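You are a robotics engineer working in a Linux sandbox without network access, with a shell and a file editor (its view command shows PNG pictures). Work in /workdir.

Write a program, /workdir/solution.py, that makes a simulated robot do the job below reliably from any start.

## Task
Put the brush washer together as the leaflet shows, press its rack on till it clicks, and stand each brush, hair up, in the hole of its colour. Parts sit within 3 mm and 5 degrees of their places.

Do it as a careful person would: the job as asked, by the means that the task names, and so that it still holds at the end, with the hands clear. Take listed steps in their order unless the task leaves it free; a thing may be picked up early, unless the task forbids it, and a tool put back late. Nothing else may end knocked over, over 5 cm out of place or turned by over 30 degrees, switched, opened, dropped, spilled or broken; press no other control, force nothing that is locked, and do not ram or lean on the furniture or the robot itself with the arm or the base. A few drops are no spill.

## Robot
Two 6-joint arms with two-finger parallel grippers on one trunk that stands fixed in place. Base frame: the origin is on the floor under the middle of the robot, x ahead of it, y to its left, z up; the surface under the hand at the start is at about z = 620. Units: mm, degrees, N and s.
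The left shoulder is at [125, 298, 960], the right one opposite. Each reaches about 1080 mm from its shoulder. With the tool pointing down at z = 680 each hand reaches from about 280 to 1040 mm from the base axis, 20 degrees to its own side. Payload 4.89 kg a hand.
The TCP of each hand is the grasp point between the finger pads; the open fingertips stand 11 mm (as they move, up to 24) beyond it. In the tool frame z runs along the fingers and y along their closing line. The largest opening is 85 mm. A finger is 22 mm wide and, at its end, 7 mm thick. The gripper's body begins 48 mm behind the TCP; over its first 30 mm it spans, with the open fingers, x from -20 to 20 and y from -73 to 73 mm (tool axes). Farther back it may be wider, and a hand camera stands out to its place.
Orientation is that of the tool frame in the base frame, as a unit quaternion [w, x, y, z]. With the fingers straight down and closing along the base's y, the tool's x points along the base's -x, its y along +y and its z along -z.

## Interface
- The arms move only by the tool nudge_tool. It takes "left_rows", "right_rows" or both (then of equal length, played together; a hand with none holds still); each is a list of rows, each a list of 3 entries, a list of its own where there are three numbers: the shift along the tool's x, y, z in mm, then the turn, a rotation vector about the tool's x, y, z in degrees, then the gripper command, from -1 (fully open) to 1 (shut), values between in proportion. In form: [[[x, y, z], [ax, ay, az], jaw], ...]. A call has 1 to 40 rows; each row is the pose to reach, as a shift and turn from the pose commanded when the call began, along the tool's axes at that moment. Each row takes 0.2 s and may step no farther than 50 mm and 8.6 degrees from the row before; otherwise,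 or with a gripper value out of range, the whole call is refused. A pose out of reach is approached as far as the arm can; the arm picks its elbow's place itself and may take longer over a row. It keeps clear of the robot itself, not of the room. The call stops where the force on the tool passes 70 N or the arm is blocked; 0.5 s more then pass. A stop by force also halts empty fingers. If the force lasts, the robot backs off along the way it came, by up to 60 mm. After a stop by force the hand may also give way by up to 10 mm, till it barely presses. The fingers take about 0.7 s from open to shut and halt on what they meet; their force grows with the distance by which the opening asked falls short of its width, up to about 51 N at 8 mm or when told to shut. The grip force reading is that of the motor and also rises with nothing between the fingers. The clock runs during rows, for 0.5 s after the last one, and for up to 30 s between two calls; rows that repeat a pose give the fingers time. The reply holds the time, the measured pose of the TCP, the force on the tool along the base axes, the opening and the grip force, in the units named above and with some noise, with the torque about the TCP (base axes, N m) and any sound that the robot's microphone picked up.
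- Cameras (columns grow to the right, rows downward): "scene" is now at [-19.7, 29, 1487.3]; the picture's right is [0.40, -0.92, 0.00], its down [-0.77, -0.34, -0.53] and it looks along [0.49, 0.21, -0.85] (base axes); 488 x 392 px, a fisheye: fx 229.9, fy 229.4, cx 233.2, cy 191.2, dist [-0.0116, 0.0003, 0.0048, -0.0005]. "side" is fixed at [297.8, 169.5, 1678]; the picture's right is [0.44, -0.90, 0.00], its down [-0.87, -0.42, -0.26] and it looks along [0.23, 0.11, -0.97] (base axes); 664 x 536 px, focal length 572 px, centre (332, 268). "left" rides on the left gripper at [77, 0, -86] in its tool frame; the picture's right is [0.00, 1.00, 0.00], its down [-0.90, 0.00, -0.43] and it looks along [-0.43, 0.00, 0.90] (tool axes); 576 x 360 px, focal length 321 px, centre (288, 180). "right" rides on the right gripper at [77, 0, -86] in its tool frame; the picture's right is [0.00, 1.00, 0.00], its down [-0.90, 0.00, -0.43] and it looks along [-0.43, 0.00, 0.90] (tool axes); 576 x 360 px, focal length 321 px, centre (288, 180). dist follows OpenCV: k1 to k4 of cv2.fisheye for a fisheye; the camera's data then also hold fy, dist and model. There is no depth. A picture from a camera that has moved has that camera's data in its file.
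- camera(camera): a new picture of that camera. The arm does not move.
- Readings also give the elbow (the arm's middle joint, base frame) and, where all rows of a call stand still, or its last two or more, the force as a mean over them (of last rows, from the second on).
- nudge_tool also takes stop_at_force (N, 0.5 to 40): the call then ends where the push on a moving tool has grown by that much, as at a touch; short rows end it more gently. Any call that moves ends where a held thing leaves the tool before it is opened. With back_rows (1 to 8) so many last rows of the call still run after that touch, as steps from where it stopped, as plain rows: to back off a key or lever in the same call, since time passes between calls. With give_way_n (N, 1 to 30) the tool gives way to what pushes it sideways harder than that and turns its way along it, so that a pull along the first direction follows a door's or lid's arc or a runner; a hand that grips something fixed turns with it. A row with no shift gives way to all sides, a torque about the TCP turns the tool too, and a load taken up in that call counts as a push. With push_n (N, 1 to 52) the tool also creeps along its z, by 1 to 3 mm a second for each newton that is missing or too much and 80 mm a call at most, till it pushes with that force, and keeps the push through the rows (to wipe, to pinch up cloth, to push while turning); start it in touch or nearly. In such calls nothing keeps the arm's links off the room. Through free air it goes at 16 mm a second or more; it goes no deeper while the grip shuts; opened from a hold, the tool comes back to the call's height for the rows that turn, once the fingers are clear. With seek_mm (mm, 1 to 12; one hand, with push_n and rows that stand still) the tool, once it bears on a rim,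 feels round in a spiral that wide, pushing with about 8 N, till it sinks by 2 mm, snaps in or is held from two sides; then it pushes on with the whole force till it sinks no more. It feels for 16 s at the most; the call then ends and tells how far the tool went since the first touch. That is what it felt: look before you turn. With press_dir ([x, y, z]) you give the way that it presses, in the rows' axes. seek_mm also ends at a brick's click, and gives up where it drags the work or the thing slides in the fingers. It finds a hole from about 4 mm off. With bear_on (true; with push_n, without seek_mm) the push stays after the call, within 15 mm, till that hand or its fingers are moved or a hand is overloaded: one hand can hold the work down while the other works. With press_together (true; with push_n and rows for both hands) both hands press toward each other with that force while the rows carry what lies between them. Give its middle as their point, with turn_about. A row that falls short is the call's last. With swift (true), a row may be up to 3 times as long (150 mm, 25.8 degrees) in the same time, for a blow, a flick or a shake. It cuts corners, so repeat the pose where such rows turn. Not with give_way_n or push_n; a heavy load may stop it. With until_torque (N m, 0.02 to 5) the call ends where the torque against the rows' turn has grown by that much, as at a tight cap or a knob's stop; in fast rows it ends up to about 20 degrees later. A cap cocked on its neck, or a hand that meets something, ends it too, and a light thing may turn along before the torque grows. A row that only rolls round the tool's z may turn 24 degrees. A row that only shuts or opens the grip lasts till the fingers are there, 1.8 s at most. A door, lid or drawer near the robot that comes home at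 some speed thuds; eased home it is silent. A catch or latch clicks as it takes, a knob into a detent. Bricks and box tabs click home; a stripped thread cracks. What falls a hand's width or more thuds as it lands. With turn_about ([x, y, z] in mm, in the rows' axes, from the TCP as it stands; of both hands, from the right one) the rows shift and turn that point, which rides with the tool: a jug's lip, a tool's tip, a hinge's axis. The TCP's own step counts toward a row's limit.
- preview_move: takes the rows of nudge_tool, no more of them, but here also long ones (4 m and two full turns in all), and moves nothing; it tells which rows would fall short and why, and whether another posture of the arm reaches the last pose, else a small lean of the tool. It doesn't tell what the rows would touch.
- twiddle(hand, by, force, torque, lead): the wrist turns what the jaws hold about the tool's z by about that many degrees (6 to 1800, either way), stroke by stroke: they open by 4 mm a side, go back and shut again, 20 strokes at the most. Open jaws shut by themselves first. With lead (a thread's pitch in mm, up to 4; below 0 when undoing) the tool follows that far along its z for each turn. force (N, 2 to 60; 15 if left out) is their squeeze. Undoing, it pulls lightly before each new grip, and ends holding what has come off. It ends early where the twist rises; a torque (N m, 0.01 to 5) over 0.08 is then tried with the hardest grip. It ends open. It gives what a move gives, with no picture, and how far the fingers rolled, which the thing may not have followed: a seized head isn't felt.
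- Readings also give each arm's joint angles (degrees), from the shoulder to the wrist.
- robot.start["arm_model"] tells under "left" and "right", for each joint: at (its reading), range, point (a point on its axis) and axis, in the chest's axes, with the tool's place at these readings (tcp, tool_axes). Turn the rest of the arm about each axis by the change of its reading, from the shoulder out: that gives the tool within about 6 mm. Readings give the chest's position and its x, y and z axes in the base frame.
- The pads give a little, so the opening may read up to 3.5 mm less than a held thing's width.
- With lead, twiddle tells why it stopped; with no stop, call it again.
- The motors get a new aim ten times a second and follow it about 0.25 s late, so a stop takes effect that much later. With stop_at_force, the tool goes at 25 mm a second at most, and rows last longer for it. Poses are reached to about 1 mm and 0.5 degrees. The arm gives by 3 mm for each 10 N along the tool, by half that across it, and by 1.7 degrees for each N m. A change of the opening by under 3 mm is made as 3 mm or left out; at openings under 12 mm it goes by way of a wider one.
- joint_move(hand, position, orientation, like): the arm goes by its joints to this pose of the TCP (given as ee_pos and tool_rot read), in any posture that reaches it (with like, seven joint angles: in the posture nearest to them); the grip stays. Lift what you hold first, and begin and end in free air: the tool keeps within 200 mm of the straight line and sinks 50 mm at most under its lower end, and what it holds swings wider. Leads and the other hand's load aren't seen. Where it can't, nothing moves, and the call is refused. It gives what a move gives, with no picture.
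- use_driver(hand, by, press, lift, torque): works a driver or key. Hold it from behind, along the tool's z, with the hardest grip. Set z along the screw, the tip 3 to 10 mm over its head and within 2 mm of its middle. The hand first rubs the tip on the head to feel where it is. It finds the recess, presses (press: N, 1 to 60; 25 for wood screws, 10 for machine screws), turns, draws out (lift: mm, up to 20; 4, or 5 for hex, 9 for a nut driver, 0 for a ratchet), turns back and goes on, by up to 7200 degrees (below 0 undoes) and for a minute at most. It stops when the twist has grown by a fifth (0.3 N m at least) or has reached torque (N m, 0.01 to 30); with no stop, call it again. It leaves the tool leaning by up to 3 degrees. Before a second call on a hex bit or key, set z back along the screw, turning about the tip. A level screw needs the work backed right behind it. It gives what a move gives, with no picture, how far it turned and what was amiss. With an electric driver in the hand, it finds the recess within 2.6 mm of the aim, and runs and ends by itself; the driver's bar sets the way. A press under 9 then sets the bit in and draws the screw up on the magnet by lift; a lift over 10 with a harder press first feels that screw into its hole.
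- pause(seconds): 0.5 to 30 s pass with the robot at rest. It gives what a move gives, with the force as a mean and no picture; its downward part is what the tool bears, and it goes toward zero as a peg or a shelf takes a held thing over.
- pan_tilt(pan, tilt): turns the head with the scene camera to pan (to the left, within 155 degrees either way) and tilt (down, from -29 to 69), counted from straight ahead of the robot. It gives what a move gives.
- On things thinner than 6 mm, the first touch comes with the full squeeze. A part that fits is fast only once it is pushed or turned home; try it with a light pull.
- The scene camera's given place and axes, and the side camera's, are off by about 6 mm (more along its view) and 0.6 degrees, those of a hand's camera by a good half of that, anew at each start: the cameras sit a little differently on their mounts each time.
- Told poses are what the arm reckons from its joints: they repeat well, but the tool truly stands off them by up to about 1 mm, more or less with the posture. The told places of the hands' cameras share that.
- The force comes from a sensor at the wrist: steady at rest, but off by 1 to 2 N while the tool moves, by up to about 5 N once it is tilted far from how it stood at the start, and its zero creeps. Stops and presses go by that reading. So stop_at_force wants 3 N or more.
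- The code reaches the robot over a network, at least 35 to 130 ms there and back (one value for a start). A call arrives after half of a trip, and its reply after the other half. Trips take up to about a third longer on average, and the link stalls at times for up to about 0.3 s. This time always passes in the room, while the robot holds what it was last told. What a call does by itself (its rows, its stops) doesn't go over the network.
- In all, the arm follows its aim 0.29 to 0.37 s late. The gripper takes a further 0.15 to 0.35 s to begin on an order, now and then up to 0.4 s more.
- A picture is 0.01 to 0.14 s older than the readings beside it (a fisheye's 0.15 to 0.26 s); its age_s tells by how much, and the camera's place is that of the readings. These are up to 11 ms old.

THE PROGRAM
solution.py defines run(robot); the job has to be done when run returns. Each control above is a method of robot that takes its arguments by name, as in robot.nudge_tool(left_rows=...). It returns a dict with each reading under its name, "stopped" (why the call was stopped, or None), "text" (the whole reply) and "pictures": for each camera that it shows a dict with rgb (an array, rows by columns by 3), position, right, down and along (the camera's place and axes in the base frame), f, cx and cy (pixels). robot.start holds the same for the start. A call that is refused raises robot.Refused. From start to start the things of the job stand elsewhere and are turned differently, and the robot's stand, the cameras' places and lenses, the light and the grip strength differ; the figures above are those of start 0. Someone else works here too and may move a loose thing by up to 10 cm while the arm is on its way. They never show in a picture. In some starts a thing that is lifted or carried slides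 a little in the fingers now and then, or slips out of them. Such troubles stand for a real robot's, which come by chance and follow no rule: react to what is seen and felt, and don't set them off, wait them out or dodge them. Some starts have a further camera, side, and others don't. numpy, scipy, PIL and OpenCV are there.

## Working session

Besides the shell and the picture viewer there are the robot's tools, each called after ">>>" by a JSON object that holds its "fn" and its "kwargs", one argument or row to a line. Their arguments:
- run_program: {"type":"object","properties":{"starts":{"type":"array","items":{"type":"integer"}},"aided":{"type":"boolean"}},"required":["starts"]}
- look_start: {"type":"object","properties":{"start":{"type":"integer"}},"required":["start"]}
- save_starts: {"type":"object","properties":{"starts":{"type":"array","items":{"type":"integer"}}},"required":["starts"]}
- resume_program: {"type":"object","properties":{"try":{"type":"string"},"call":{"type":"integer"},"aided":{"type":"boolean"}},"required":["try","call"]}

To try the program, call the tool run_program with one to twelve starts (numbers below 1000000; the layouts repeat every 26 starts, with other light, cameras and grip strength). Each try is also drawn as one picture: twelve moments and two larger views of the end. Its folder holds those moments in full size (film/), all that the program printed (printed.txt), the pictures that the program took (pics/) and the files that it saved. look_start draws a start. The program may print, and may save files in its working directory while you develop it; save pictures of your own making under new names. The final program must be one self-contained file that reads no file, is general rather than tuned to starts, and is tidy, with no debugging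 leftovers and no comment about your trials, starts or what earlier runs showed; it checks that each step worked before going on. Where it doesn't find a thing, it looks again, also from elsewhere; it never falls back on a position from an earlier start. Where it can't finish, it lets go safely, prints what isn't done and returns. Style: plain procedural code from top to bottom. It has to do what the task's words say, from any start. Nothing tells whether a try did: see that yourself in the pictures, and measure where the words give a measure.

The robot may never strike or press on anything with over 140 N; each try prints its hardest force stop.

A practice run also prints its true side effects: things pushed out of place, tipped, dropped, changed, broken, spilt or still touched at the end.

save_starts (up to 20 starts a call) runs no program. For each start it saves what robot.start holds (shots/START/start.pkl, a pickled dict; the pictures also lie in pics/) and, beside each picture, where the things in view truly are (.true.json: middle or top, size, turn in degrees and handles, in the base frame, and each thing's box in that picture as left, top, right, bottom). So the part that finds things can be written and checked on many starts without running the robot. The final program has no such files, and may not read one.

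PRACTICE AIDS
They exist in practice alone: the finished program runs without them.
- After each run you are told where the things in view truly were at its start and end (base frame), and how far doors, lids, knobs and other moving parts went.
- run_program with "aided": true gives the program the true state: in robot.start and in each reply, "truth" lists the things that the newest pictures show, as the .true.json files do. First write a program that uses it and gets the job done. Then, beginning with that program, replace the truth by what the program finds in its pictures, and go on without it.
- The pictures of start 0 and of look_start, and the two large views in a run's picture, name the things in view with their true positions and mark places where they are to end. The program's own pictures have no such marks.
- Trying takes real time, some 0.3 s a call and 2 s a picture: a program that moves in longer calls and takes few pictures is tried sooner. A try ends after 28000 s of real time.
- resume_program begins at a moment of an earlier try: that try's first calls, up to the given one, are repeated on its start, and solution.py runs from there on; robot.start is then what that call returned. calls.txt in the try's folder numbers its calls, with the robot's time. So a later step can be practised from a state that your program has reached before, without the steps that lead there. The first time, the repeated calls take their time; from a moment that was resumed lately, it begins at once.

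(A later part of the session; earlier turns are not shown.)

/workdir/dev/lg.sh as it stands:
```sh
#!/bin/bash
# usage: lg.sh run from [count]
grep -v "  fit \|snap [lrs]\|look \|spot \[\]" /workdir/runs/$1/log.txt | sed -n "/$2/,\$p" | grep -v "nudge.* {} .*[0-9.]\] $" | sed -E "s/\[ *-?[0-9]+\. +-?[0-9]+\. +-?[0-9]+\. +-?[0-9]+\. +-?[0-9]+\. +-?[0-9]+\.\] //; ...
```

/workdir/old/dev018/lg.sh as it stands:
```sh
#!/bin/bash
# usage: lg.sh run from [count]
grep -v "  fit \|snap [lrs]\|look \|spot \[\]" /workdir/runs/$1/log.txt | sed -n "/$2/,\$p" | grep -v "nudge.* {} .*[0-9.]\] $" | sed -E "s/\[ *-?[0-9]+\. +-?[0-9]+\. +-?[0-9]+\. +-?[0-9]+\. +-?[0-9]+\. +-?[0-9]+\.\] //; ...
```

```bash
cd /workdir && cp -r dev old/dev_v1 && cat dev/x_flat.py; cat dev/lg.sh; for s in 260 263 272 276; do echo == $s; awk '/===== red brush/{f=1} f' runs/029_start$s/log.txt | grep -E "=====|down|seated |left |hold |look (left|right)|peck|pick" | cut -c1-130; done
```

```text
from p4_look import *
# ---------------------------------------------------------------- choosing grips

PINCHES = {   # a point that the fingertips reach past, the axis along which they close, the width there, and a cost
    'long divider': [((x, 0, z), 'y', 4, cost) for x in (-35, 35) for z, cost in ((45, 0), (60, 1))]
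                    + [((x, 0, z), 'x', 30, 1) for x in (-35, 35) for z in (71, 75)]
                    + [((0, y, 32.4), 'z', 65, 0) for y in (-2.1, 2.1)],
    'short divider': [((x, 0, z), 'y', 4, cost) for x, z, cost in ((0, 45, 0), (0, 60, 1), (-28, 40, 1), (28, 40, 1))]
                     + [((0, 0, z), 'x', 30, 1) for z in (71, 75)]
                     + [((x, y, 32.4), 'z', 65, 0) for x in (-30, 30) for y in (-2.1, 2.1)],
    'scrub plate': [((0, 26.4, z), axis, span, cost + (z - 45) / 15) for z in (45, 55, 65)
                    for axis, span, cost in (('y', 6, 0), ('x', 28, 0.5))]
                   + [((x, y, 3), 'z', 6, 2) for x in (-50, 50) for y in (-30, 30)],
    'comb': [((x, 0, 13), 'y', 8, abs(x) / 40) for x in (-55, -35, -18, 0, 18, 35, 55)]
            + [((x, 0, 15), 'z', 30, abs(x) / 100) for x in (-64, -18, 0, 18, 64)],
    'rack': [((x, 0, z), 'y', 34, abs(x) / 30 + (z - 35) / 15) for x in (-45, -25, 0, 25, 45) for z in (35, 48)]
            + [((x, 0, 31), 'z', 62, abs(x) / 50) for x in (-52, -26, 0, 26, 52)],
    **{name: [((0, 0, z), 'y', 10.5, abs(z - 110) / 30) for z in (80, 95, 110, 125)] for name in BRUSHES}}
RAKE = 'green brush'   # its ferrule is round, so it can be held there to push things with its butt
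PINCHES[RAKE].append(((0, 0, 152), 'y', 9, 6))
ENTRY = {'long divider': 65, 'short divider': 65, 'scrub plate': 65, 'comb': 11, 'rack': 7,
         **dict.fromkeys(BRUSHES, RACK_TOP - HOLE_FLOOR)}   # how high over its seat a part begins to go in
STANDS = {'long divider': FLAT, 'short divider': FLAT, 'scrub plate': UPRIGHT, 'comb': ON_END, 'rack': UPRIGHT + ON_END,
          **dict.fromkeys(BRUSHES, ON_END[:1])}   # how a part is set down for its last grip
LIES = {'scrub plate': RESTS['scrub plate'], 'comb': UPRIGHT + [turn(x=100), turn(x=-100)], 'rack': FLAT}   # and before
IN_THE_PADS = np.array([1, 0, 1, 0, 1, 0])   # the ways in which a part can slide and turn between the fingers
PADS = np.array([[0, 0, 3, 24]])   # a ball round them
STANDOFF, HOVER = 50, 40
ROOM_TO_LET_GO = 9
WORST = 25   # the highest cost of a move that is still made


def pad_contact(name, G, span):
    """The area in which a pad meets a part, for a tool pose in the part's frame."""
    tip, areas = fingertip(span), []
    x, z = (grid.ravel() for grid in np.meshgrid(np.arange(-10.25, 11, 1.5), np.arange(tip - 0.75, tip - 37, -1.5)))
    for side in (-1, 1):
        points = apply(G, np.c_[x, np.full_like(x, side * (span / 2 - 0.7)), z])[:, None]
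        areas.append(((points > SHAPES[name][:, 0]) & (points < SHAPES[name][:, 1])).all(2).any(1).sum() * 1.5 ** 2)
    return min(areas)


@lru_cache(None)
def grips(name):
    """The ways to hold a part: the tool's pose in the part's frame, the width, the opening on approach, a cost."""
    axes, found = {'x': turn(z=90), 'y': np.eye(4), 'z': turn(x=90)}, []
    reaches = [(0, 16), (0, 11), (0, 7), (0, 3.5)] + [(corner, depth) for corner in (-11, 11) for depth in (12, 6, 2)]
    for (point, axis, span, cost), angle, (corner, depth) in itertools.product(PINCHES[name], range(0, 360, 9), reaches):
        G = shift(*point) @ axes[axis] @ DOWN @ turn(y=angle) @ shift(corner, 0, depth - fingertip(span))
        area = pad_contact(name, G, span)
        if area > 6 and (corner == 0 or angle % 90):
            cost += (16 - depth) / 6 + abs(corner) / 7 + max(45 / np.sqrt(area) - 3, 0)
            for flipped, room in itertools.product((G, G @ turn(z=180)), (18, 9)):
                overhang = max(apply(inv(flipped), lattice(SHAPES[name]))[..., 0].max() - 65, 0)
                end_on = max(70 - np.hypot(*apply(flipped, CAMERA[:3])[:2]), 0) * (name in BRUSHES)
                found.append(SimpleNamespace(pose=flipped, width=span, opening=min(span + room, OPEN),
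                                             cost=cost + (room < 18) / 2 + overhang / 50 + end_on / 30))
    return found


def slant(T):
    """How far a tool pose is from pointing straight down."""
    return np.degrees(np.arccos(np.clip(-T[2, 2], -1, 1)))


def leaning(T):
    """A cost for a tool pose that does not point straight down."""
    return (slant(T) / 35) ** 2 if slant(T) < 62 and abs(T[2, 1]) < 0.7 else np.inf


def tightness(hand, checks):
    """A cost for little room around the arm. Each check is a tool pose, an opening, a load and the surroundings."""
    cost = 0
    for T, opening, load, world in checks:
        q = solve(hand, T)
        gap = clearance(hand, q, opening, load, world, state.parked[other(hand)])
        if gap < 0.3:
            return np.inf
        cost = max(cost, 3 / gap + strain(hand, q))
    return cost


def placing_cost(hand, name, grip, T, rise, full, bare):
    """The cost of lowering a part to a pose and letting go. The surroundings are given with and without it there."""
    P, opening = T @ grip.pose, min(grip.width + ROOM_TO_LET_GO, OPEN)
    checks = [(P @ shift(z=-back), opening, None, full) for back in (0, STANDOFF / 2, STANDOFF)]
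    return tightness(hand, checks + [(shift(z=rise) @ P, grip.width, (name, inv(grip.pose)), bare)])


def seats(name):
    """The poses in which a part may end, each with a cost."""
    if name in BRUSHES:
        hole = state.places['rack'] @ shift(BRUSHES[name], 0, HOLE_FLOOR)
        return [(hole @ turn(z=90 + roll), 0 if roll % 180 == 0 else 4) for roll in range(0, 360, 30)]
    return [(state.places['basin'] @ SEATS[name] @ turn(z=roll), 0) for roll in (0, 180)[:1 + (name in REVERSIBLE)]]


def seat_planner(name):
    """Gives a function that tells, for a hand and a grip, the cost of its best seat and that seat's number."""
    options, bare, known = seats(name), surroundings(without=[name]), {}
    worlds = [surroundings(more={name: seat}) for seat, _ in options]

    def best_seat(hand, grip):
        key = hand, grip.pose.tobytes()
        if key not in known:
            costs = [(cost, n) for n, (seat, cost) in enumerate(options) if slant(seat @ grip.pose) < 75]
            known[key] = next(cheapest(costs, lambda n: placing_cost(
                hand, name, grip, options[n][0], ENTRY[name] + HOVER, worlds[n], bare)), (np.inf, None))
        return known[key]

    return best_seat


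def suitable_grips(name, T, attitudes):
    """The grips that suit a part both at a pose and in one of the attitudes, with their costs, the cheapest first."""
    costs = [(grip.cost + leaning(T @ grip.pose) + min(leaning(A @ grip.pose) for A in attitudes), grip)
             for grip in grips(name) if T[2, :3] @ grip.pose[:3, 2] < 0]
    return sorted((entry for entry in costs if entry[0] < WORST), key=lambda entry: entry[0])


def mistrust(name, grip):
    """A cost for a grip that is like those that have failed."""
    return sum(4 for part, G in state.misses if part == name and np.abs(G - grip.pose).max(0) @ [1, 1, 1, 0.05] < 1.5)


def pick_options(name, T, attitudes, onward, patience):
    """Yields the cost, the hand and the grip of the ways to pick up a part at a pose.

    It is to be set down in one of the attitudes, at a cost that the onward function tells.
    """
    full, bare = surroundings(more={name: T}), surroundings(without=[name])
    waiting = {hand: 0 if is_home(other(hand)) else 0.3 for hand in HANDS}
    options = [(cost + mistrust(name, grip) + waiting[hand] + state.random.uniform(0, 2 * state.troubles), (hand, grip))
               for cost, grip in suitable_grips(name, T, attitudes) for hand in HANDS]

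    def extra(option):
        hand, grip = option
        P = T @ grip.pose
        checks = [(P @ shift(z=-back), grip.opening, None, full) for back in (0, STANDOFF / 2, STANDOFF)]
        checks += [(shift(z=rise) @ P, grip.width, None, bare) for rise in (0, STANDOFF)]
        cost = tightness(hand, checks)
        return cost if cost == np.inf else cost + onward(hand, grip)[0]

    return cheapest(options, extra, patience)


def free_places(name, attitudes):
    """Poses in which a part can rest on the board or the table, near where it is and near the basin, with costs."""
    here, bare, spots, found = centre(name, things(None)[name]), surroundings(without=[name]), [], []
    for x, y in itertools.product(range(-125, 451, 25), range(-450, 451, 25)):
        on_board = inset(apply(state.board, [x, y, 0]), BOARD[0]) > 0
        F = state.board @ shift(x, y, 0 if on_board else -BOARD_THICKNESS)
        low, high = (gap_to_things(carry(F, np.array([[0, 0, z, 0]])), bare) for z in (25, 90))
        if low > 24:
            detour = np.linalg.norm(F[:2, 3] - here[:2]) / 200 + max(200 - inset(F[:3, 3], TABLE), 0) / 80
            spots.append((detour + (90 - high) / 20 + (not on_board), on_board, F))
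    for cost, on_board, F in sorted(spots, key=lambda entry: entry[0])[:90:3]:
        for attitude, yaw in itertools.product(attitudes, range(0, 360, 30)):
            T = F @ turn(z=yaw) @ resting(name, attitude)
            corners = apply(inv(state.board) @ T, lattice(SHAPES[name]))[..., :2]
            low, high = BOARD[0 if on_board else 1, :, :2]
            if ((corners > low + 6) & (corners < high - 6)).all():
                found.append((cost, T))
    return [(cost, T) for cost, T in found if gap_to_things(carry(shift(z=12) @ T, part_balls(name)), bare) > 9]


def stand_planner(name, attitudes, onward, drop=0):
    """Gives a function that tells, for a hand and a grip, the cost of a good place to set a part down, and that pose."""
    places = [(cost, shift(z=drop) @ T) for cost, T in free_places(name, attitudes)]
    bare, known = surroundings(without=[name]), {}

    def best_stand(hand, grip):
        def extra(n):
            T = places[n][1]
            if solve(hand, T @ grip.pose) is None:
                return np.inf
            cost = placing_cost(hand, name, grip, T, HOVER, surroundings(more={name: T}), bare)
            if cost < np.inf and n not in known:
                known[n] = onward(T)
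            return cost + known.get(n, 0)

        options = sorted((cost, n) for n, (cost, T) in enumerate(places) if slant(T @ grip.pose) < 70)
        cost, n = next(cheapest(options[:150], extra, 6), (np.inf, None))
        return cost, None if n is None else places[n][1]

    return best_stand


def planners(name):
    """Yields the attitudes in which a part is set down next, with their planner: for no new grip, for one, for two."""
    def leads_on(attitude, later, onward):
        return any(onward(hand, grip)[0] < np.inf for _, grip in suitable_grips(name, attitude, later) for hand in HANDS)

    stage = UPRIGHT, seat_planner(name)
    for table in (STANDS, LIES):
        yield stage
        attitudes = [attitude for attitude in table.get(name, []) if leads_on(attitude, *stage)]
        if not attitudes:
            return
        stage = attitudes, stand_planner(name, attitudes, lambda T, then=stage: next(
            pick_options(name, T, *then, 3), [np.inf])[0])
    yield stage


def ways_to_pick(name):
    """Yields a few ways to pick up a part: first those that take it straight to its place."""
    for stage, patience in zip(planners(name), (40, 8, 2)):
        yield from itertools.islice(pick_options(name, state.places[name], *stage, patience), 4)


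# ---------------------------------------------------------------- taking and letting go

def holder_of(name):
    return next((hand for hand, load in state.held.items() if load and load[0] == name), None)


def grip_of(hand):
    """The grip on a held part: the one that was taken, with what the part has slid and turned between the pads since."""
    taken = state.taken[hand]
    return SimpleNamespace(pose=taken @ pose(twist(inv(state.held[hand][1] @ taken)) * IN_THE_PADS), width=state.spans[hand])


def take(hand, name, grip):
    """Comes up to a part, looks once more, grips it and lifts it. False if the hand cannot get there."""
    go_home(other(hand))
    set_fingers(hand, grip.opening)
    if not travel(hand, state.places[name] @ grip.pose @ shift(z=-STANDOFF)):
        return False
    rest()
    result = fit(name, state.places[name], [snap(hand)], (1.5, 1.5, 1, 0.5, 0.5, 0.7))
    if result.share < 0.55 and result.weight > 4:
        raise Trouble(f'the {name} was no longer where it had been')
    goal, stroke = result.pose @ grip.pose, fingertip(grip.width) - fingertip(grip.opening)
    on_floor = gap_to_things(carry(goal, hand_balls(round(grip.width))), surroundings(without=[name])) < 1.8
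    if not move(hand, goal @ shift(z=-STANDOFF)) and not move(hand, goal @ shift(z=-4), 5, stop_at_force=6):
        if move(hand, goal @ shift(z=on_floor * (stroke + 3)), 0.7, stop_at_force=4):
            move(hand, tool(hand) @ shift(z=-stroke - 0.5))
        log('arrived', twist(inv(goal) @ tool(hand))) #DEV
        if apart(tool(hand), goal)[0] < stroke + 4:
            set_fingers(hand, 0)
    if abs(width(hand) - grip.width + 0.5) > 2.5 or state.opening[hand]:
        set_fingers(hand, grip.opening)
        move(hand, goal @ shift(z=-STANDOFF))
        state.misses.append((name, grip.pose))
        raise Trouble(f'the {name} was not gripped')
    state.taken[hand] = grip.pose @ pose(twist(inv(goal) @ tool(hand)) * IN_THE_PADS)
    state.held[hand], state.spans[hand] = (name, inv(state.taken[hand])), width(hand)
    del state.places[name]
    stopped = move(hand, shift(z=STANDOFF) @ state.aim[hand], 5, stop_at_force=30)
    if stopped:
        raise Trouble(f'the {name} could not be lifted: {stopped}')
    return True


def let_go(hand):
    """Takes the push off, opens the fingers a little and draws them back."""
    name, H = state.held[hand]
    move(hand, tool(hand))
    state.places[name], state.held[hand] = tool(hand) @ H, None
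    set_fingers(hand, min(state.spans[hand] + ROOM_TO_LET_GO, OPEN))
    move(hand, state.aim[hand] @ shift(z=-STANDOFF), 8)


def fetch(name, options):
    """Picks a part up in the first of these ways that the hand can get to. Gives that hand, or None."""
    for cost, (hand, grip) in options:
        log('pick', name, hand, float(cost), twist(grip.pose), grip.opening) #DEV
        if take(hand, name, grip):
            return hand
    return None


def post_watcher(hand, poses):
    """Has the other hand look at a held part from the side, clear of these tool poses. Gives the cameras that see it."""
    name, flat = state.held[hand][0], np.cross(tool(hand)[:3, 1], [0, 0, 1])
    angles = [q for q in (solve(hand, T) for T in poses) if q is not None]
    keep_out = [np.concatenate(arm_balls(hand, q, width(hand) + ROOM_TO_LET_GO)) for q in angles]
    points = np.r_[points_on(name), points_on(name) - [0, 0, 30]]
    seen = look([other(hand)], points, 270, 38, [flat, -flat], name, keep_out)
    return [hand, other(hand)] if seen else [hand]
< truncated lines 281-780 >
...86 hold green brush [ 0.06 -0.   -0.47  0.03  0.02 -0.03]
1121.4 c389 down [ 0.36  0.55 11.09  0.16 -0.23 -0.17]
1127.2 c390 seated [ 0.22  0.58 -2.61  0.05 -0.23 -0.22]
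1133.3 c396 snap left cpu 81.02
1133.3 c396 left green brush 0.98 26.23
1142.9 c397 nudge left 40 {} off 0.40 0.10 [0.3 0.2 0.8] 85.00 [-25. -14. 119. 105.  89. -27.] 
1144.1 c398 nudge left 2 {} off 0.30 0.20 [ 0.3  0.1 -0.4] 85.00 [-25. -15. 120. 105.  90. -25.] 
1150.6 c401 look right basin 380
== 263
 730.4 c282 ===== red brush
 741.9 c285 look right red brush 240
 758.3 c289 look right red brush 240
 758.3 c290 pick red brush right 6.08 [ -6.01   0.   116.01   0.   135.     0.  ] 28.50
 819.2 c304 nudge left 20 {} off 0.60 0.20 [ 0.1 -0.1  0.2] 85.00 [-21. -46. 150. 128.  47. -57.] 
 820.3 c305 look left red brush 550
 820.3 c306 snap left cpu 68.76
 821.7 c309 snap left cpu 68.95
 821.7 c309 hold red brush [-0.17  0.03 -0.1  -0.02  0.35  0.02]
 827.3 c314 snap left cpu 70.11
 827.3 c314 hold red brush [-0.05 -0.03 -0.13 -0.07  0.12  0.07]
 836.5 c317 down [ 0.51 -0.42 11.04 -0.25 -0.24 -0.13]
 842.2 c318 seated [ 0.34  0.19 -2.86 -0.25 -0.24 -0.13]
 848.1 c324 snap left cpu 71.36
 848.1 c324 left red brush 0.90 25.84
 848.1 c324 ===== yellow brush
 853.5 c325 nudge left 20 {} off 0.70 0.30 [-0.3  0.8 -0.6] 85.00 [  0. -32. 140. 108.  90.   0.] 
 867.1 c329 look right yellow brush 240
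 883.4 c333 look right yellow brush 240
 883.4 c334 pick yellow brush right 5.78 [ -6.01   0.   116.01   0.   135.     0.  ] 28.50
 930.7 c346 nudge left 22 {} off 0.50 0.10 [ 0.5  0.2 -0.1] 85.00 [ -4. -35. 150. 151.  56. -38.] 
 931.8 c347 look left yellow brush 550
 931.8 c348 snap left cpu 73.81
 933.2 c351 snap left cpu 74.00
 933.2 c351 hold yellow brush [-0.48  0.05 -0.06 -0.05  0.36  0.05]
 938.8 c356 snap left cpu 75.18
 938.8 c356 hold yellow brush [-1.09  0.04 -0.48 -0.01 -0.19  0.02]
 948.4 c359 down [-0.15 -0.08 10.81 -0.17 -0.07 -0.05]
 953.7 c360 seated [ 0.29  0.23 -1.68 -0.17 -0.18 -0.05]
 959.6 c366 snap left cpu 76.38
 959.6 c366 left yellow brush 0.96 25.84
 959.6 c366 ===== green brush
 965.4 c367 nudge left 22 {} off 0.70 0.40 [ 0.2  1.2 -0.8] 85.00 [  0. -32. 140. 108.  90.   0.] 
 979.2 c371 look right green brush 240
 995.4 c375 look right green brush 240
 995.4 c376 pick green brush right 6.10 [ -9.55   0.   104.55   0.   135.     0.  ] 28.50
1049.6 c388 nudge left 31 {} off 0.60 0.20 [ 0.8 -1.7  0.2] 85.00 [ -38.  -39.  132.   83.   43. -102.] 
1050.7 c389 look left green brush 690
1050.7 c390 snap left cpu 78.74
1052.1 c393 snap left cpu 78.92
1052.1 c393 hold green brush [-1.62  0.05 -1.59 -0.03 -0.84  0.03]
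1058.0 c398 snap left cpu 80.22
1058.0 c398 hold green brush [-1.03  0.14 -1.45  0.03 -0.02 -0.03]
1067.7 c401 down [ 0.15  0.56 10.43  0.1  -0.11 -0.05]
1072.4 c402 seated [-0.2   0.46  0.85  0.1  -0.22 -0.05]
1078.3 c408 snap left cpu 81.52
1078.3 c408 left green brush 0.89 23.80
1085.7 c409 nudge left 29 {} off 0.40 0.30 [ 0.2  1.1 -0.7] 85.00 [  0. -32. 140. 108.  90.   0.] 
1092.5 c412 look right basin 380
== 272
 734.6 c270 ===== red brush
 746.1 c273 look right red brush 240
 762.3 c277 look right red brush 240
 762.3 c278 pick red brush right 6.09 [ -9.55   0.   104.55   0.   135.     0.  ] 28.50
 820.2 c291 nudge left 21 {} off 0.50 0.10 [ 2.7 -2.2  1.2] 85.00 [-27. -34. 145. 130.  45. -64.] 
 821.3 c292 look left red brush 550
 821.3 c293 snap left cpu 73.83
 822.6 c296 snap left cpu 73.99
 822.6 c296 hold red brush [-0.23  0.22  0.05  0.06  0.18 -0.07]
 827.3 c301 snap left cpu 74.27
 827.3 c301 hold red brush [-0.64  0.07 -0.91 -0.03 -0.38  0.03]
 835.8 c304 down [ 0.23  0.   11.55 -0.03  0.01 -0.15]
 841.2 c305 seated [-0.35 -0.21 -1.64 -0.03  0.01 -0.15]
 847.2 c311 snap left cpu 74.59
 847.2 c311 left red brush 0.99 23.44
 847.2 c311 ===== yellow brush
 852.8 c312 nudge left 21 {} off 0.80 0.30 [ 0.6  0.2 -0.1] 85.00 [ -0. -32. 140. 108.  90.  -0.] 
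 866.4 c316 look right yellow brush 240
 882.5 c320 look right yellow brush 240
 882.5 c321 pick yellow brush right 5.81 [ -6.01   0.   116.01   0.   135.     0.  ] 28.50
 935.3 c334 nudge left 23 {} off 0.40 0.30 [ 3.2 -1.5  1.2] 85.00 [-14. -28. 145. 147.  51. -48.] 
 936.4 c335 look left yellow brush 550
 936.4 c336 snap left cpu 76.98
 937.7 c339 snap left cpu 77.16
 937.7 c339 hold yellow brush [ 0.64  0.07 -0.1  -0.05 -0.19  0.05]
 942.3 c344 snap left cpu 77.44
 942.3 c344 hold yellow brush [-0.04  0.06  0.04 -0.07  0.02  0.07]
 950.9 c347 down [-0.27  0.03 10.58 -0.09  0.18 -0.16]
 956.8 c348 seated [-0.64 -0.6  -3.32 -0.2   0.18 -0.2 ]
 962.7 c354 snap left cpu 77.78
 962.7 c354 left yellow brush 1.00 22.20
 962.7 c354 ===== green brush
 968.7 c355 nudge left 23 {} off 0.50 0.30 [ 0.6 -0.1  0.2] 85.00 [  0. -32. 140. 108.  90.   0.] 
 982.5 c359 look right green brush 240
 998.6 c363 look right green brush 240
 998.6 c364 pick green brush right 5.94 [ -6.01   0.   116.01   0.   135.     0.  ] 28.50
1051.2 c376 nudge left 23 {} off 0.50 0.40 [ 3.  -2.1  1.2] 85.00 [-13. -39. 145. 137.  51. -47.] 
1052.2 c377 look left green brush 610
1052.2 c378 snap left cpu 79.97
1053.5 c381 snap left cpu 80.17
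1053.5 c381 hold green brush [ 1.99  0.05  1.23 -0.04  0.09  0.04]
1058.2 c386 snap left cpu 80.46
1058.2 c386 hold green brush [ 0.17  0.06 -0.06 -0.03 -0.96  0.04]
1066.6 c389 down [ 0.07  0.08 10.46 -0.   -0.03 -0.17]
1072.4 c390 seated [ 0.1   0.64 -3.04  0.06 -0.03 -0.02]
1078.4 c396 snap left cpu 80.84
1078.4 c396 left green brush 0.98 22.60
1084.4 c397 nudge left 23 {} off 1.40 0.40 [0.3 0.  0.1] 85.00 [  0. -32. 140. 108.  90.   0.] 
1090.8 c400 look right basin 380
== 276
 908.8 c296 ===== red brush
 916.9 c297 nudge left 36 {} off 1.50 0.20 [1.3 2.3 1.5] 0.00 [ -4.  25. 128. 161.  81. -49.] 
 919.2 c298 nudge left 3 {} off 1.00 0.20 [1.3 2.2 1.4] 85.00 [ -4.  25. 128. 161.  81. -49.] 
 920.3 c299 look left red brush 240
 920.3 c300 snap left cpu 70.01
 929.3 c301 nudge left 39 {} off 1.30 0.60 [0.7 1.4 1.7] 85.00 [  3.  30. 114. 142.  91.  65.] 
 935.5 c302 nudge left 27 {} off 1.10 0.10 [1.1 1.3 0.6] 85.00 [  7.  33. 104. 128.  97. 143.] 
 936.5 c303 look left red brush 240
 936.5 c304 snap left cpu 70.39
 936.5 c304 pick red brush left 8.18 [ -6.01   0.   116.01 166.3    0.    68.88] 28.50
 940.1 c305 nudge left 3 {} off 0.60 0.10 [1.2 1.3 0.7] 28.90 [  7.  33. 104. 128.  97. 143.] 
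 948.9 c306 nudge left 40 {} off 0.80 0.20 [1.3 0.3 0.8] 28.90 [ -0.  37.  98. 115.  86.  33.] 
 957.3 c307 nudge left 38 {} off 0.50 0.20 [2.  1.1 0.1] 28.90 [ -8.  44.  91. 102.  75. -83.] 
 964.4 c308 nudge left 32 {} off 0.30 0.20 [ 1.7  1.  -0.1] 28.90 [ -12.   52.   87.   99.   68. -155.] 
 965.5 c310 snap left cpu 71.83
 966.7 c311 nudge left 1 {} off 0.60 0.30 [ 1.8  1.3 -0.4] 28.90 [ -12.   52.   87.   99.   68. -155.] 
 969.4 c312 nudge left 10 {'stop_at_force': 6} off 0.80 0.30 [ 1.7  1.7 -1. ] 28.90 [ -11.   54.   91.  106.   67. -154.] 
 971.6 c313 nudge left 6 {'stop_at_force': 4} off 0.70 0.30 [ 1.6  1.6 -0.3] 28.90 [ -11.   54.   92.  106.   66. -154.] stopped i
 972.5 c314 nudge left 1 {} off 0.50 0.00 [ 2.2  0.9 -1. ] 28.90 [ -11.   54.   91.  106.   67. -154.] 
 974.9 c315 nudge left 3 {} off 0.40 0.60 [ 2.   1.4 -1. ] 10.50 [ -11.   54.   91.  105.   66. -154.] 
 977.6 c316 nudge left 10 {'stop_at_force': 30} off 1.00 0.40 [ 2.   1.2 -0.8] 10.50 [ -11.   49.   92.  101.   66. -154.] 
 977.6 c316 way left 4 25
 992.0 c317 nudge left 36 {'stop_at_force': 16} off 1.70 0.40 [ 1.8  0.5 -0.5] 10.50 [-31.  29.  97.  83.  80. -61.] 
1000.0 c318 nudge left 22 {'stop_at_force': 16} off 1.30 0.10 [ 1.9  0.7 -0.2] 10.50 [-44.  26. 103.  84.  88.   1.] 
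1011.5 c321 look right red brush 270
1012.8 c324 snap left cpu 72.33
1012.8 c325 hold red brush [ 0.61  0.12 -0.13 -0.03  0.1  -0.02]
1015.1 c326 nudge left 1 {} off 1.40 0.10 [ 2.8  0.8 -0.1] 10.50 [-43.  26. 103.  85.  89.   1.] 
1017.2 c327 nudge left 7 {'stop_at_force': 6} off 0.30 0.10 [ 1.5  1.1 -0.2] 10.50 [-43.  29. 104.  89.  89.   1.] 
1018.3 c329 snap left cpu 73.51
1018.3 c330 hold red brush [-0.54  0.02  0.84  0.1   0.12  0.1 ]
1020.8 c331 nudge left 2 {'stop_at_force': 4} off 0.70 0.40 [ 1.6  1.2 -0.2] 10.50 [-43.  29. 105.  90.  89.   1.] 
1024.7 c332 nudge left 16 {'stop_at_force': 4} off 0.90 0.40 [ 1.9  0.9 -0.5] 10.50 [-43.  30. 105.  91.  89.   1.] 
1027.2 c333 nudge left 9 {'stop_at_force': 10} off 0.60 0.30 [1.4 1.2 0.1] 10.50 [-43.  34. 106.  96.  89.   1.] 
1027.2 c333 down [-0.63  0.05 10.57  0.15  0.33 -0.03]
1032.0 c334 nudge left 33 {'stop_at_force': 6} off 11.30 0.10 [1.9 1.7 0.5] 10.50 [-43.  35. 106.  97.  89.   1.] stopped in row 2
1032.0 c334 seated [-1.06  0.12 -0.31  0.2   0.19 -0.  ]
1033.0 c335 nudge left 1 {} off 0.10 0.20 [1.8 1.3 0. ] 10.50 [-43.  35. 106.  97.  89.   1.] 
1034.7 c336 nudge left 3 {} off 0.10 0.10 [1.8 1.7 0.1] 19.00 [-43.  35. 106.  97.  89.   1.] 
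1036.8 c337 nudge left 7 {} off 0.80 0.10 [ 2.1  0.8 -0.6] 19.00 [-44.  35.  99.  90.  89.   1.] 
1037.9 c339 snap left cpu 74.71
1037.9 c340 left red brush 0.75 19.79
1037.9 c340 ===== yellow brush
1043.1 c341 nudge left 19 {} off 0.40 0.40 [1.4 1.4 1. ] 19.00 [-88.  10. 110. 120.  90. -88.] 
1047.5 c343 look right yellow brush 240
1063.7 c347 look right yellow brush 240
1063.7 c348 pick yellow brush left 6.50 [ -5.     0.    86.88   0.   144.     0.  ] 28.50
1076.2 c350 nudge left 3 {} off 0.50 0.30 [1.7 1.3 1.9] 27.90 [-88.  10. 110. 120.  90. -88.] 
1084.8 c351 nudge left 39 {} off 0.60 0.10 [ 2.2  0.8 -0.3] 27.90 [-17.  52.  92.  94.  68.  17.] 
1085.8 c353 snap left cpu 76.77
1087.0 c354 nudge left 1 {} off 0.80 0.30 [ 2.2  1.  -0.5] 27.90 [-17.  52.  93.  94.  68.  18.] 
1089.7 c355 nudge left 10 {'stop_at_force': 6} off 0.90 0.30 [ 1.8  0.5 -0.3] 27.90 [-15.  53.  97. 100.  66.  19.] 
1091.7 c356 nudge left 6 {'stop_at_force': 4} off 0.40 0.30 [ 3.   1.4 -0.5] 27.90 [-15.  53.  98. 101.  66.  19.] 
1093.6 c357 nudge left 3 {} off 0.30 0.30 [ 3.8 -0.4 -0.5] 9.90 [-15.  53.  98. 102.  66.  19.] 
1096.4 c358 nudge left 10 {'stop_at_force': 30} off 0.30 0.40 [ 2.3  1.3 -2.1] 9.90 [-15.  47. 100.  97.  66.  19.] 
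1096.4 c358 way left 6 25
1118.8 c359 nudge left 40 {'stop_at_force': 16} off 0.70 0.20 [1.3 1.9 1.6] 9.90 [-30.  23. 148. 205.  94.  16.] 
1122.1 c360 nudge left 6 {'stop_at_force': 16} off 0.40 0.30 [1.5 0.8 1.4] 9.90 [-30.  23. 153. 211.  99.  12.] 
1132.4 c363 look right yellow brush 270
1133.7 c366 snap left cpu 77.94
1133.7 c367 hold yellow brush [ 0.09 -0.54  0.06 -0.03  0.18  0.04]
1135.1 c368 nudge left 1 {} off 0.70 0.10 [0.9 0.9 1.4] 9.90 [-30.  24. 152. 212.  99.  12.] 
1137.2 c369 nudge left 7 {'stop_at_force': 6} off 0.60 0.10 [1.  0.8 1.4] 9.90 [-30.  34. 152. 221.  99.  12.] 
1138.3 c371 snap left cpu 78.22
1138.3 c372 hold yellow brush [ 0.55 -0.5   0.98 -0.03 -0.65  0.04]
1140.9 c373 nudge left 2 {'stop_at_force': 4} off 0.60 0.10 [1.5 1.1 1.6] 9.90 [-30.  34. 152. 221.  98.  12.] 
1144.8 c374 nudge left 16 {'stop_at_force': 4} off 0.40 0.10 [1.9 1.3 1.9] 9.90 [-30.  37. 152. 223.  99.  12.] 
1147.4 c375 nudge left 9 {'stop_at_force': 10} off 0.20 0.20 [1.2 1.1 2.1] 9.90 [-30.  46. 150. 231.  99.  12.] 
1147.4 c375 down [ 0.36 -0.04 10.87 -0.06 -0.2  -0.  ]
1153.2 c376 nudge left 33 {'stop_at_force': 6} off 8.60 0.00 [1.5 1.8 1.5] 9.90 [-30.  50. 149. 234.  99.  12.] stopped in row 26 
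1153.2 c376 seated [-0.35  0.28 -3.33 -0.02 -0.1   0.01]
1154.1 c377 nudge left 1 {} off 0.00 0.00 [1.3 1.5 1.6] 9.90 [-30.  50. 149. 234.  99.  12.] 
1155.6 c378 nudge left 3 {} off 0.00 0.00 [1.3 1.8 1.3] 18.40 [-30.  50. 149. 234.  99.  12.] 
1157.8 c379 nudge left 7 {} off 0.50 0.00 [1.4 1.6 1.4] 18.40 [-28.  41. 155. 230. 100.  14.] 
1158.9 c381 snap left cpu 79.54
1158.9 c382 left yellow brush 1.00 28.90
1158.9 c382 ===== green brush
1170.5 c383 nudge left 40 {} off 1.40 0.30 [1.2 1.2 0.5] 18.40 [-83.  10. 122. 124.  94. -85.] 
1172.2 c384 nudge left 5 {} off 2.00 0.10 [1.1 0.9 0.9] 18.40 [-88.  10. 110. 120.  90. -88.] 
1177.3 c386 look right green brush 240
1193.5 c390 look right green brush 240
1193.5 c391 pick green brush left 5.89 [ -6.01   0.   116.01   0.   135.     0.  ] 28.50
1205.3 c393 nudge left 3 {} off 0.20 0.10 [1.5 1.7 0.4] 28.60 [-88.  10. 110. 120.  90. -88.] 
1214.1 c394 nudge left 40 {} off 2.20 0.30 [ 2.7  0.6 -0.6] 28.60 [-8. 53. 78. 93. 65. 28.] 
1215.6 c395 nudge left 4 {} off 0.60 0.40 [ 2.1  0.7 -0.3] 28.60 [-8. 56. 78. 95. 65. 28.] 
1216.7 c397 snap left cpu 83.96
1217.8 c398 nudge left 1 {} off 1.00 0.30 [ 2.8  1.4 -0.5] 28.60 [-8. 56. 78. 96. 65. 28.] 
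1220.6 c399 nudge left 10 {'stop_at_force': 6} off 0.80 0.30 [ 2.3  0.9 -1.1] 28.60 [ -7.  58.  82. 102.  64.  30.] 
1222.5 c400 nudge left 6 {'stop_at_force': 4} off 1.00 0.30 [2.8 1.4 1.1] 28.60 [ -6.  58.  83. 102.  64.  29.] 
1224.5 c401 nudge left 3 {} off 0.80 0.10 [1.3 2.2 3. ] 10.50 [ -6.  58.  83. 102.  64.  29.] 
1227.5 c402 nudge left 11 {'stop_at_force': 30} off 0.60 0.20 [ 2.4  1.4 -1.2] 10.50 [-6. 52. 84. 98. 64. 29.] 
1227.5 c402 way left 4 25
1252.4 c403 nudge left 40 {'stop_at_force': 16} off 0.30 0.00 [2.1 1.5 2.1] 10.50 [-18.  21. 148. 212. 109.  20.] 
1254.0 c404 nudge left 2 {'stop_at_force': 16} off 0.50 0.20 [1.3 1.6 1.5] 10.50 [-18.  25. 149. 216. 109.  20.] 
1264.8 c407 look right green brush 270
1266.1 c410 snap left cpu 84.50
1266.1 c411 hold green brush [-1.33 -0.32 -3.6   0.05 -0.53 -0.04]
1268.4 c412 nudge left 1 {} off 0.70 0.10 [1.6 1.2 1. ] 10.50 [-18.  24. 149. 215. 108.  20.] 
1270.7 c413 nudge left 8 {'stop_at_force': 6} off 0.60 0.10 [1.8 1.8 1.9] 10.50 [-18.  34. 148. 224. 108.  20.] 
1271.8 c415 snap left cpu 85.74
1271.8 c416 hold green brush [-0.65 -0.29  0.9   0.05  0.04 -0.04]
1274.7 c417 nudge left 4 {'stop_at_force': 4} off 0.80 0.20 [0.3 1.5 2.5] 10.50 [-18.  35. 148. 224. 108.  20.] 
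1278.6 c418 nudge left 16 {'stop_at_force': 4} off 0.40 0.20 [1.1 1.6 1.5] 10.50 [-18.  38. 148. 227. 108.  20.] 
1281.2 c419 nudge left 9 {'stop_at_force': 10} off 0.40 0.10 [1.5 1.3 1.4] 10.50 [-18.  46. 146. 234. 108.  20.] 
1281.2 c419 down [ 0.64  0.05 11.19 -0.01 -0.15  0.05]
1285.5 c420 nudge left 34 {'stop_at_force': 6} off 13.30 0.10 [2.  1.3 2.2] 10.50 [-18.  48. 146. 236. 108.  20.] stopped in row 1
1285.5 c420 seated [-0.1   0.65  1.2  -0.01 -0.15  0.05]
1286.5 c421 nudge left 1 {} off 0.00 0.00 [1.8 1.4 2. ] 10.50 [-18.  48. 146. 236. 108.  20.] 
1288.2 c422 nudge left 3 {} off 0.10 0.00 [1.7 1.3 1.7] 19.00 [-18.  48. 146. 236. 108.  20.] 
1290.3 c423 nudge left 7 {} off 0.70 0.00 [1.7 1.3 1.2] 19.00 [-15.  41. 151. 232. 111.  22.] 
1291.4 c425 snap left cpu 86.94
1291.4 c426 left green brush 0.89 31.98
1308.1 c429 nudge left 27 {} off 1.30 0.30 [1.7 0.4 0.4] 19.00 [-35. -21. 139. 118.  90. -20.] 
1310.2 c430 nudge left 3 {} off 0.50 0.20 [1.8 0.8 0. ] 85.00 [-35. -21. 139. 118.  90. -20.] 
1311.3 c431 look left basin 380
1311.3 c432 snap left cpu 87.54
1316.3 c433 nudge left 19 {} off 1.30 0.20 [1.9 1.3 0.9] 85.00 [-88.  10. 110. 120.  90. -88.] 
```

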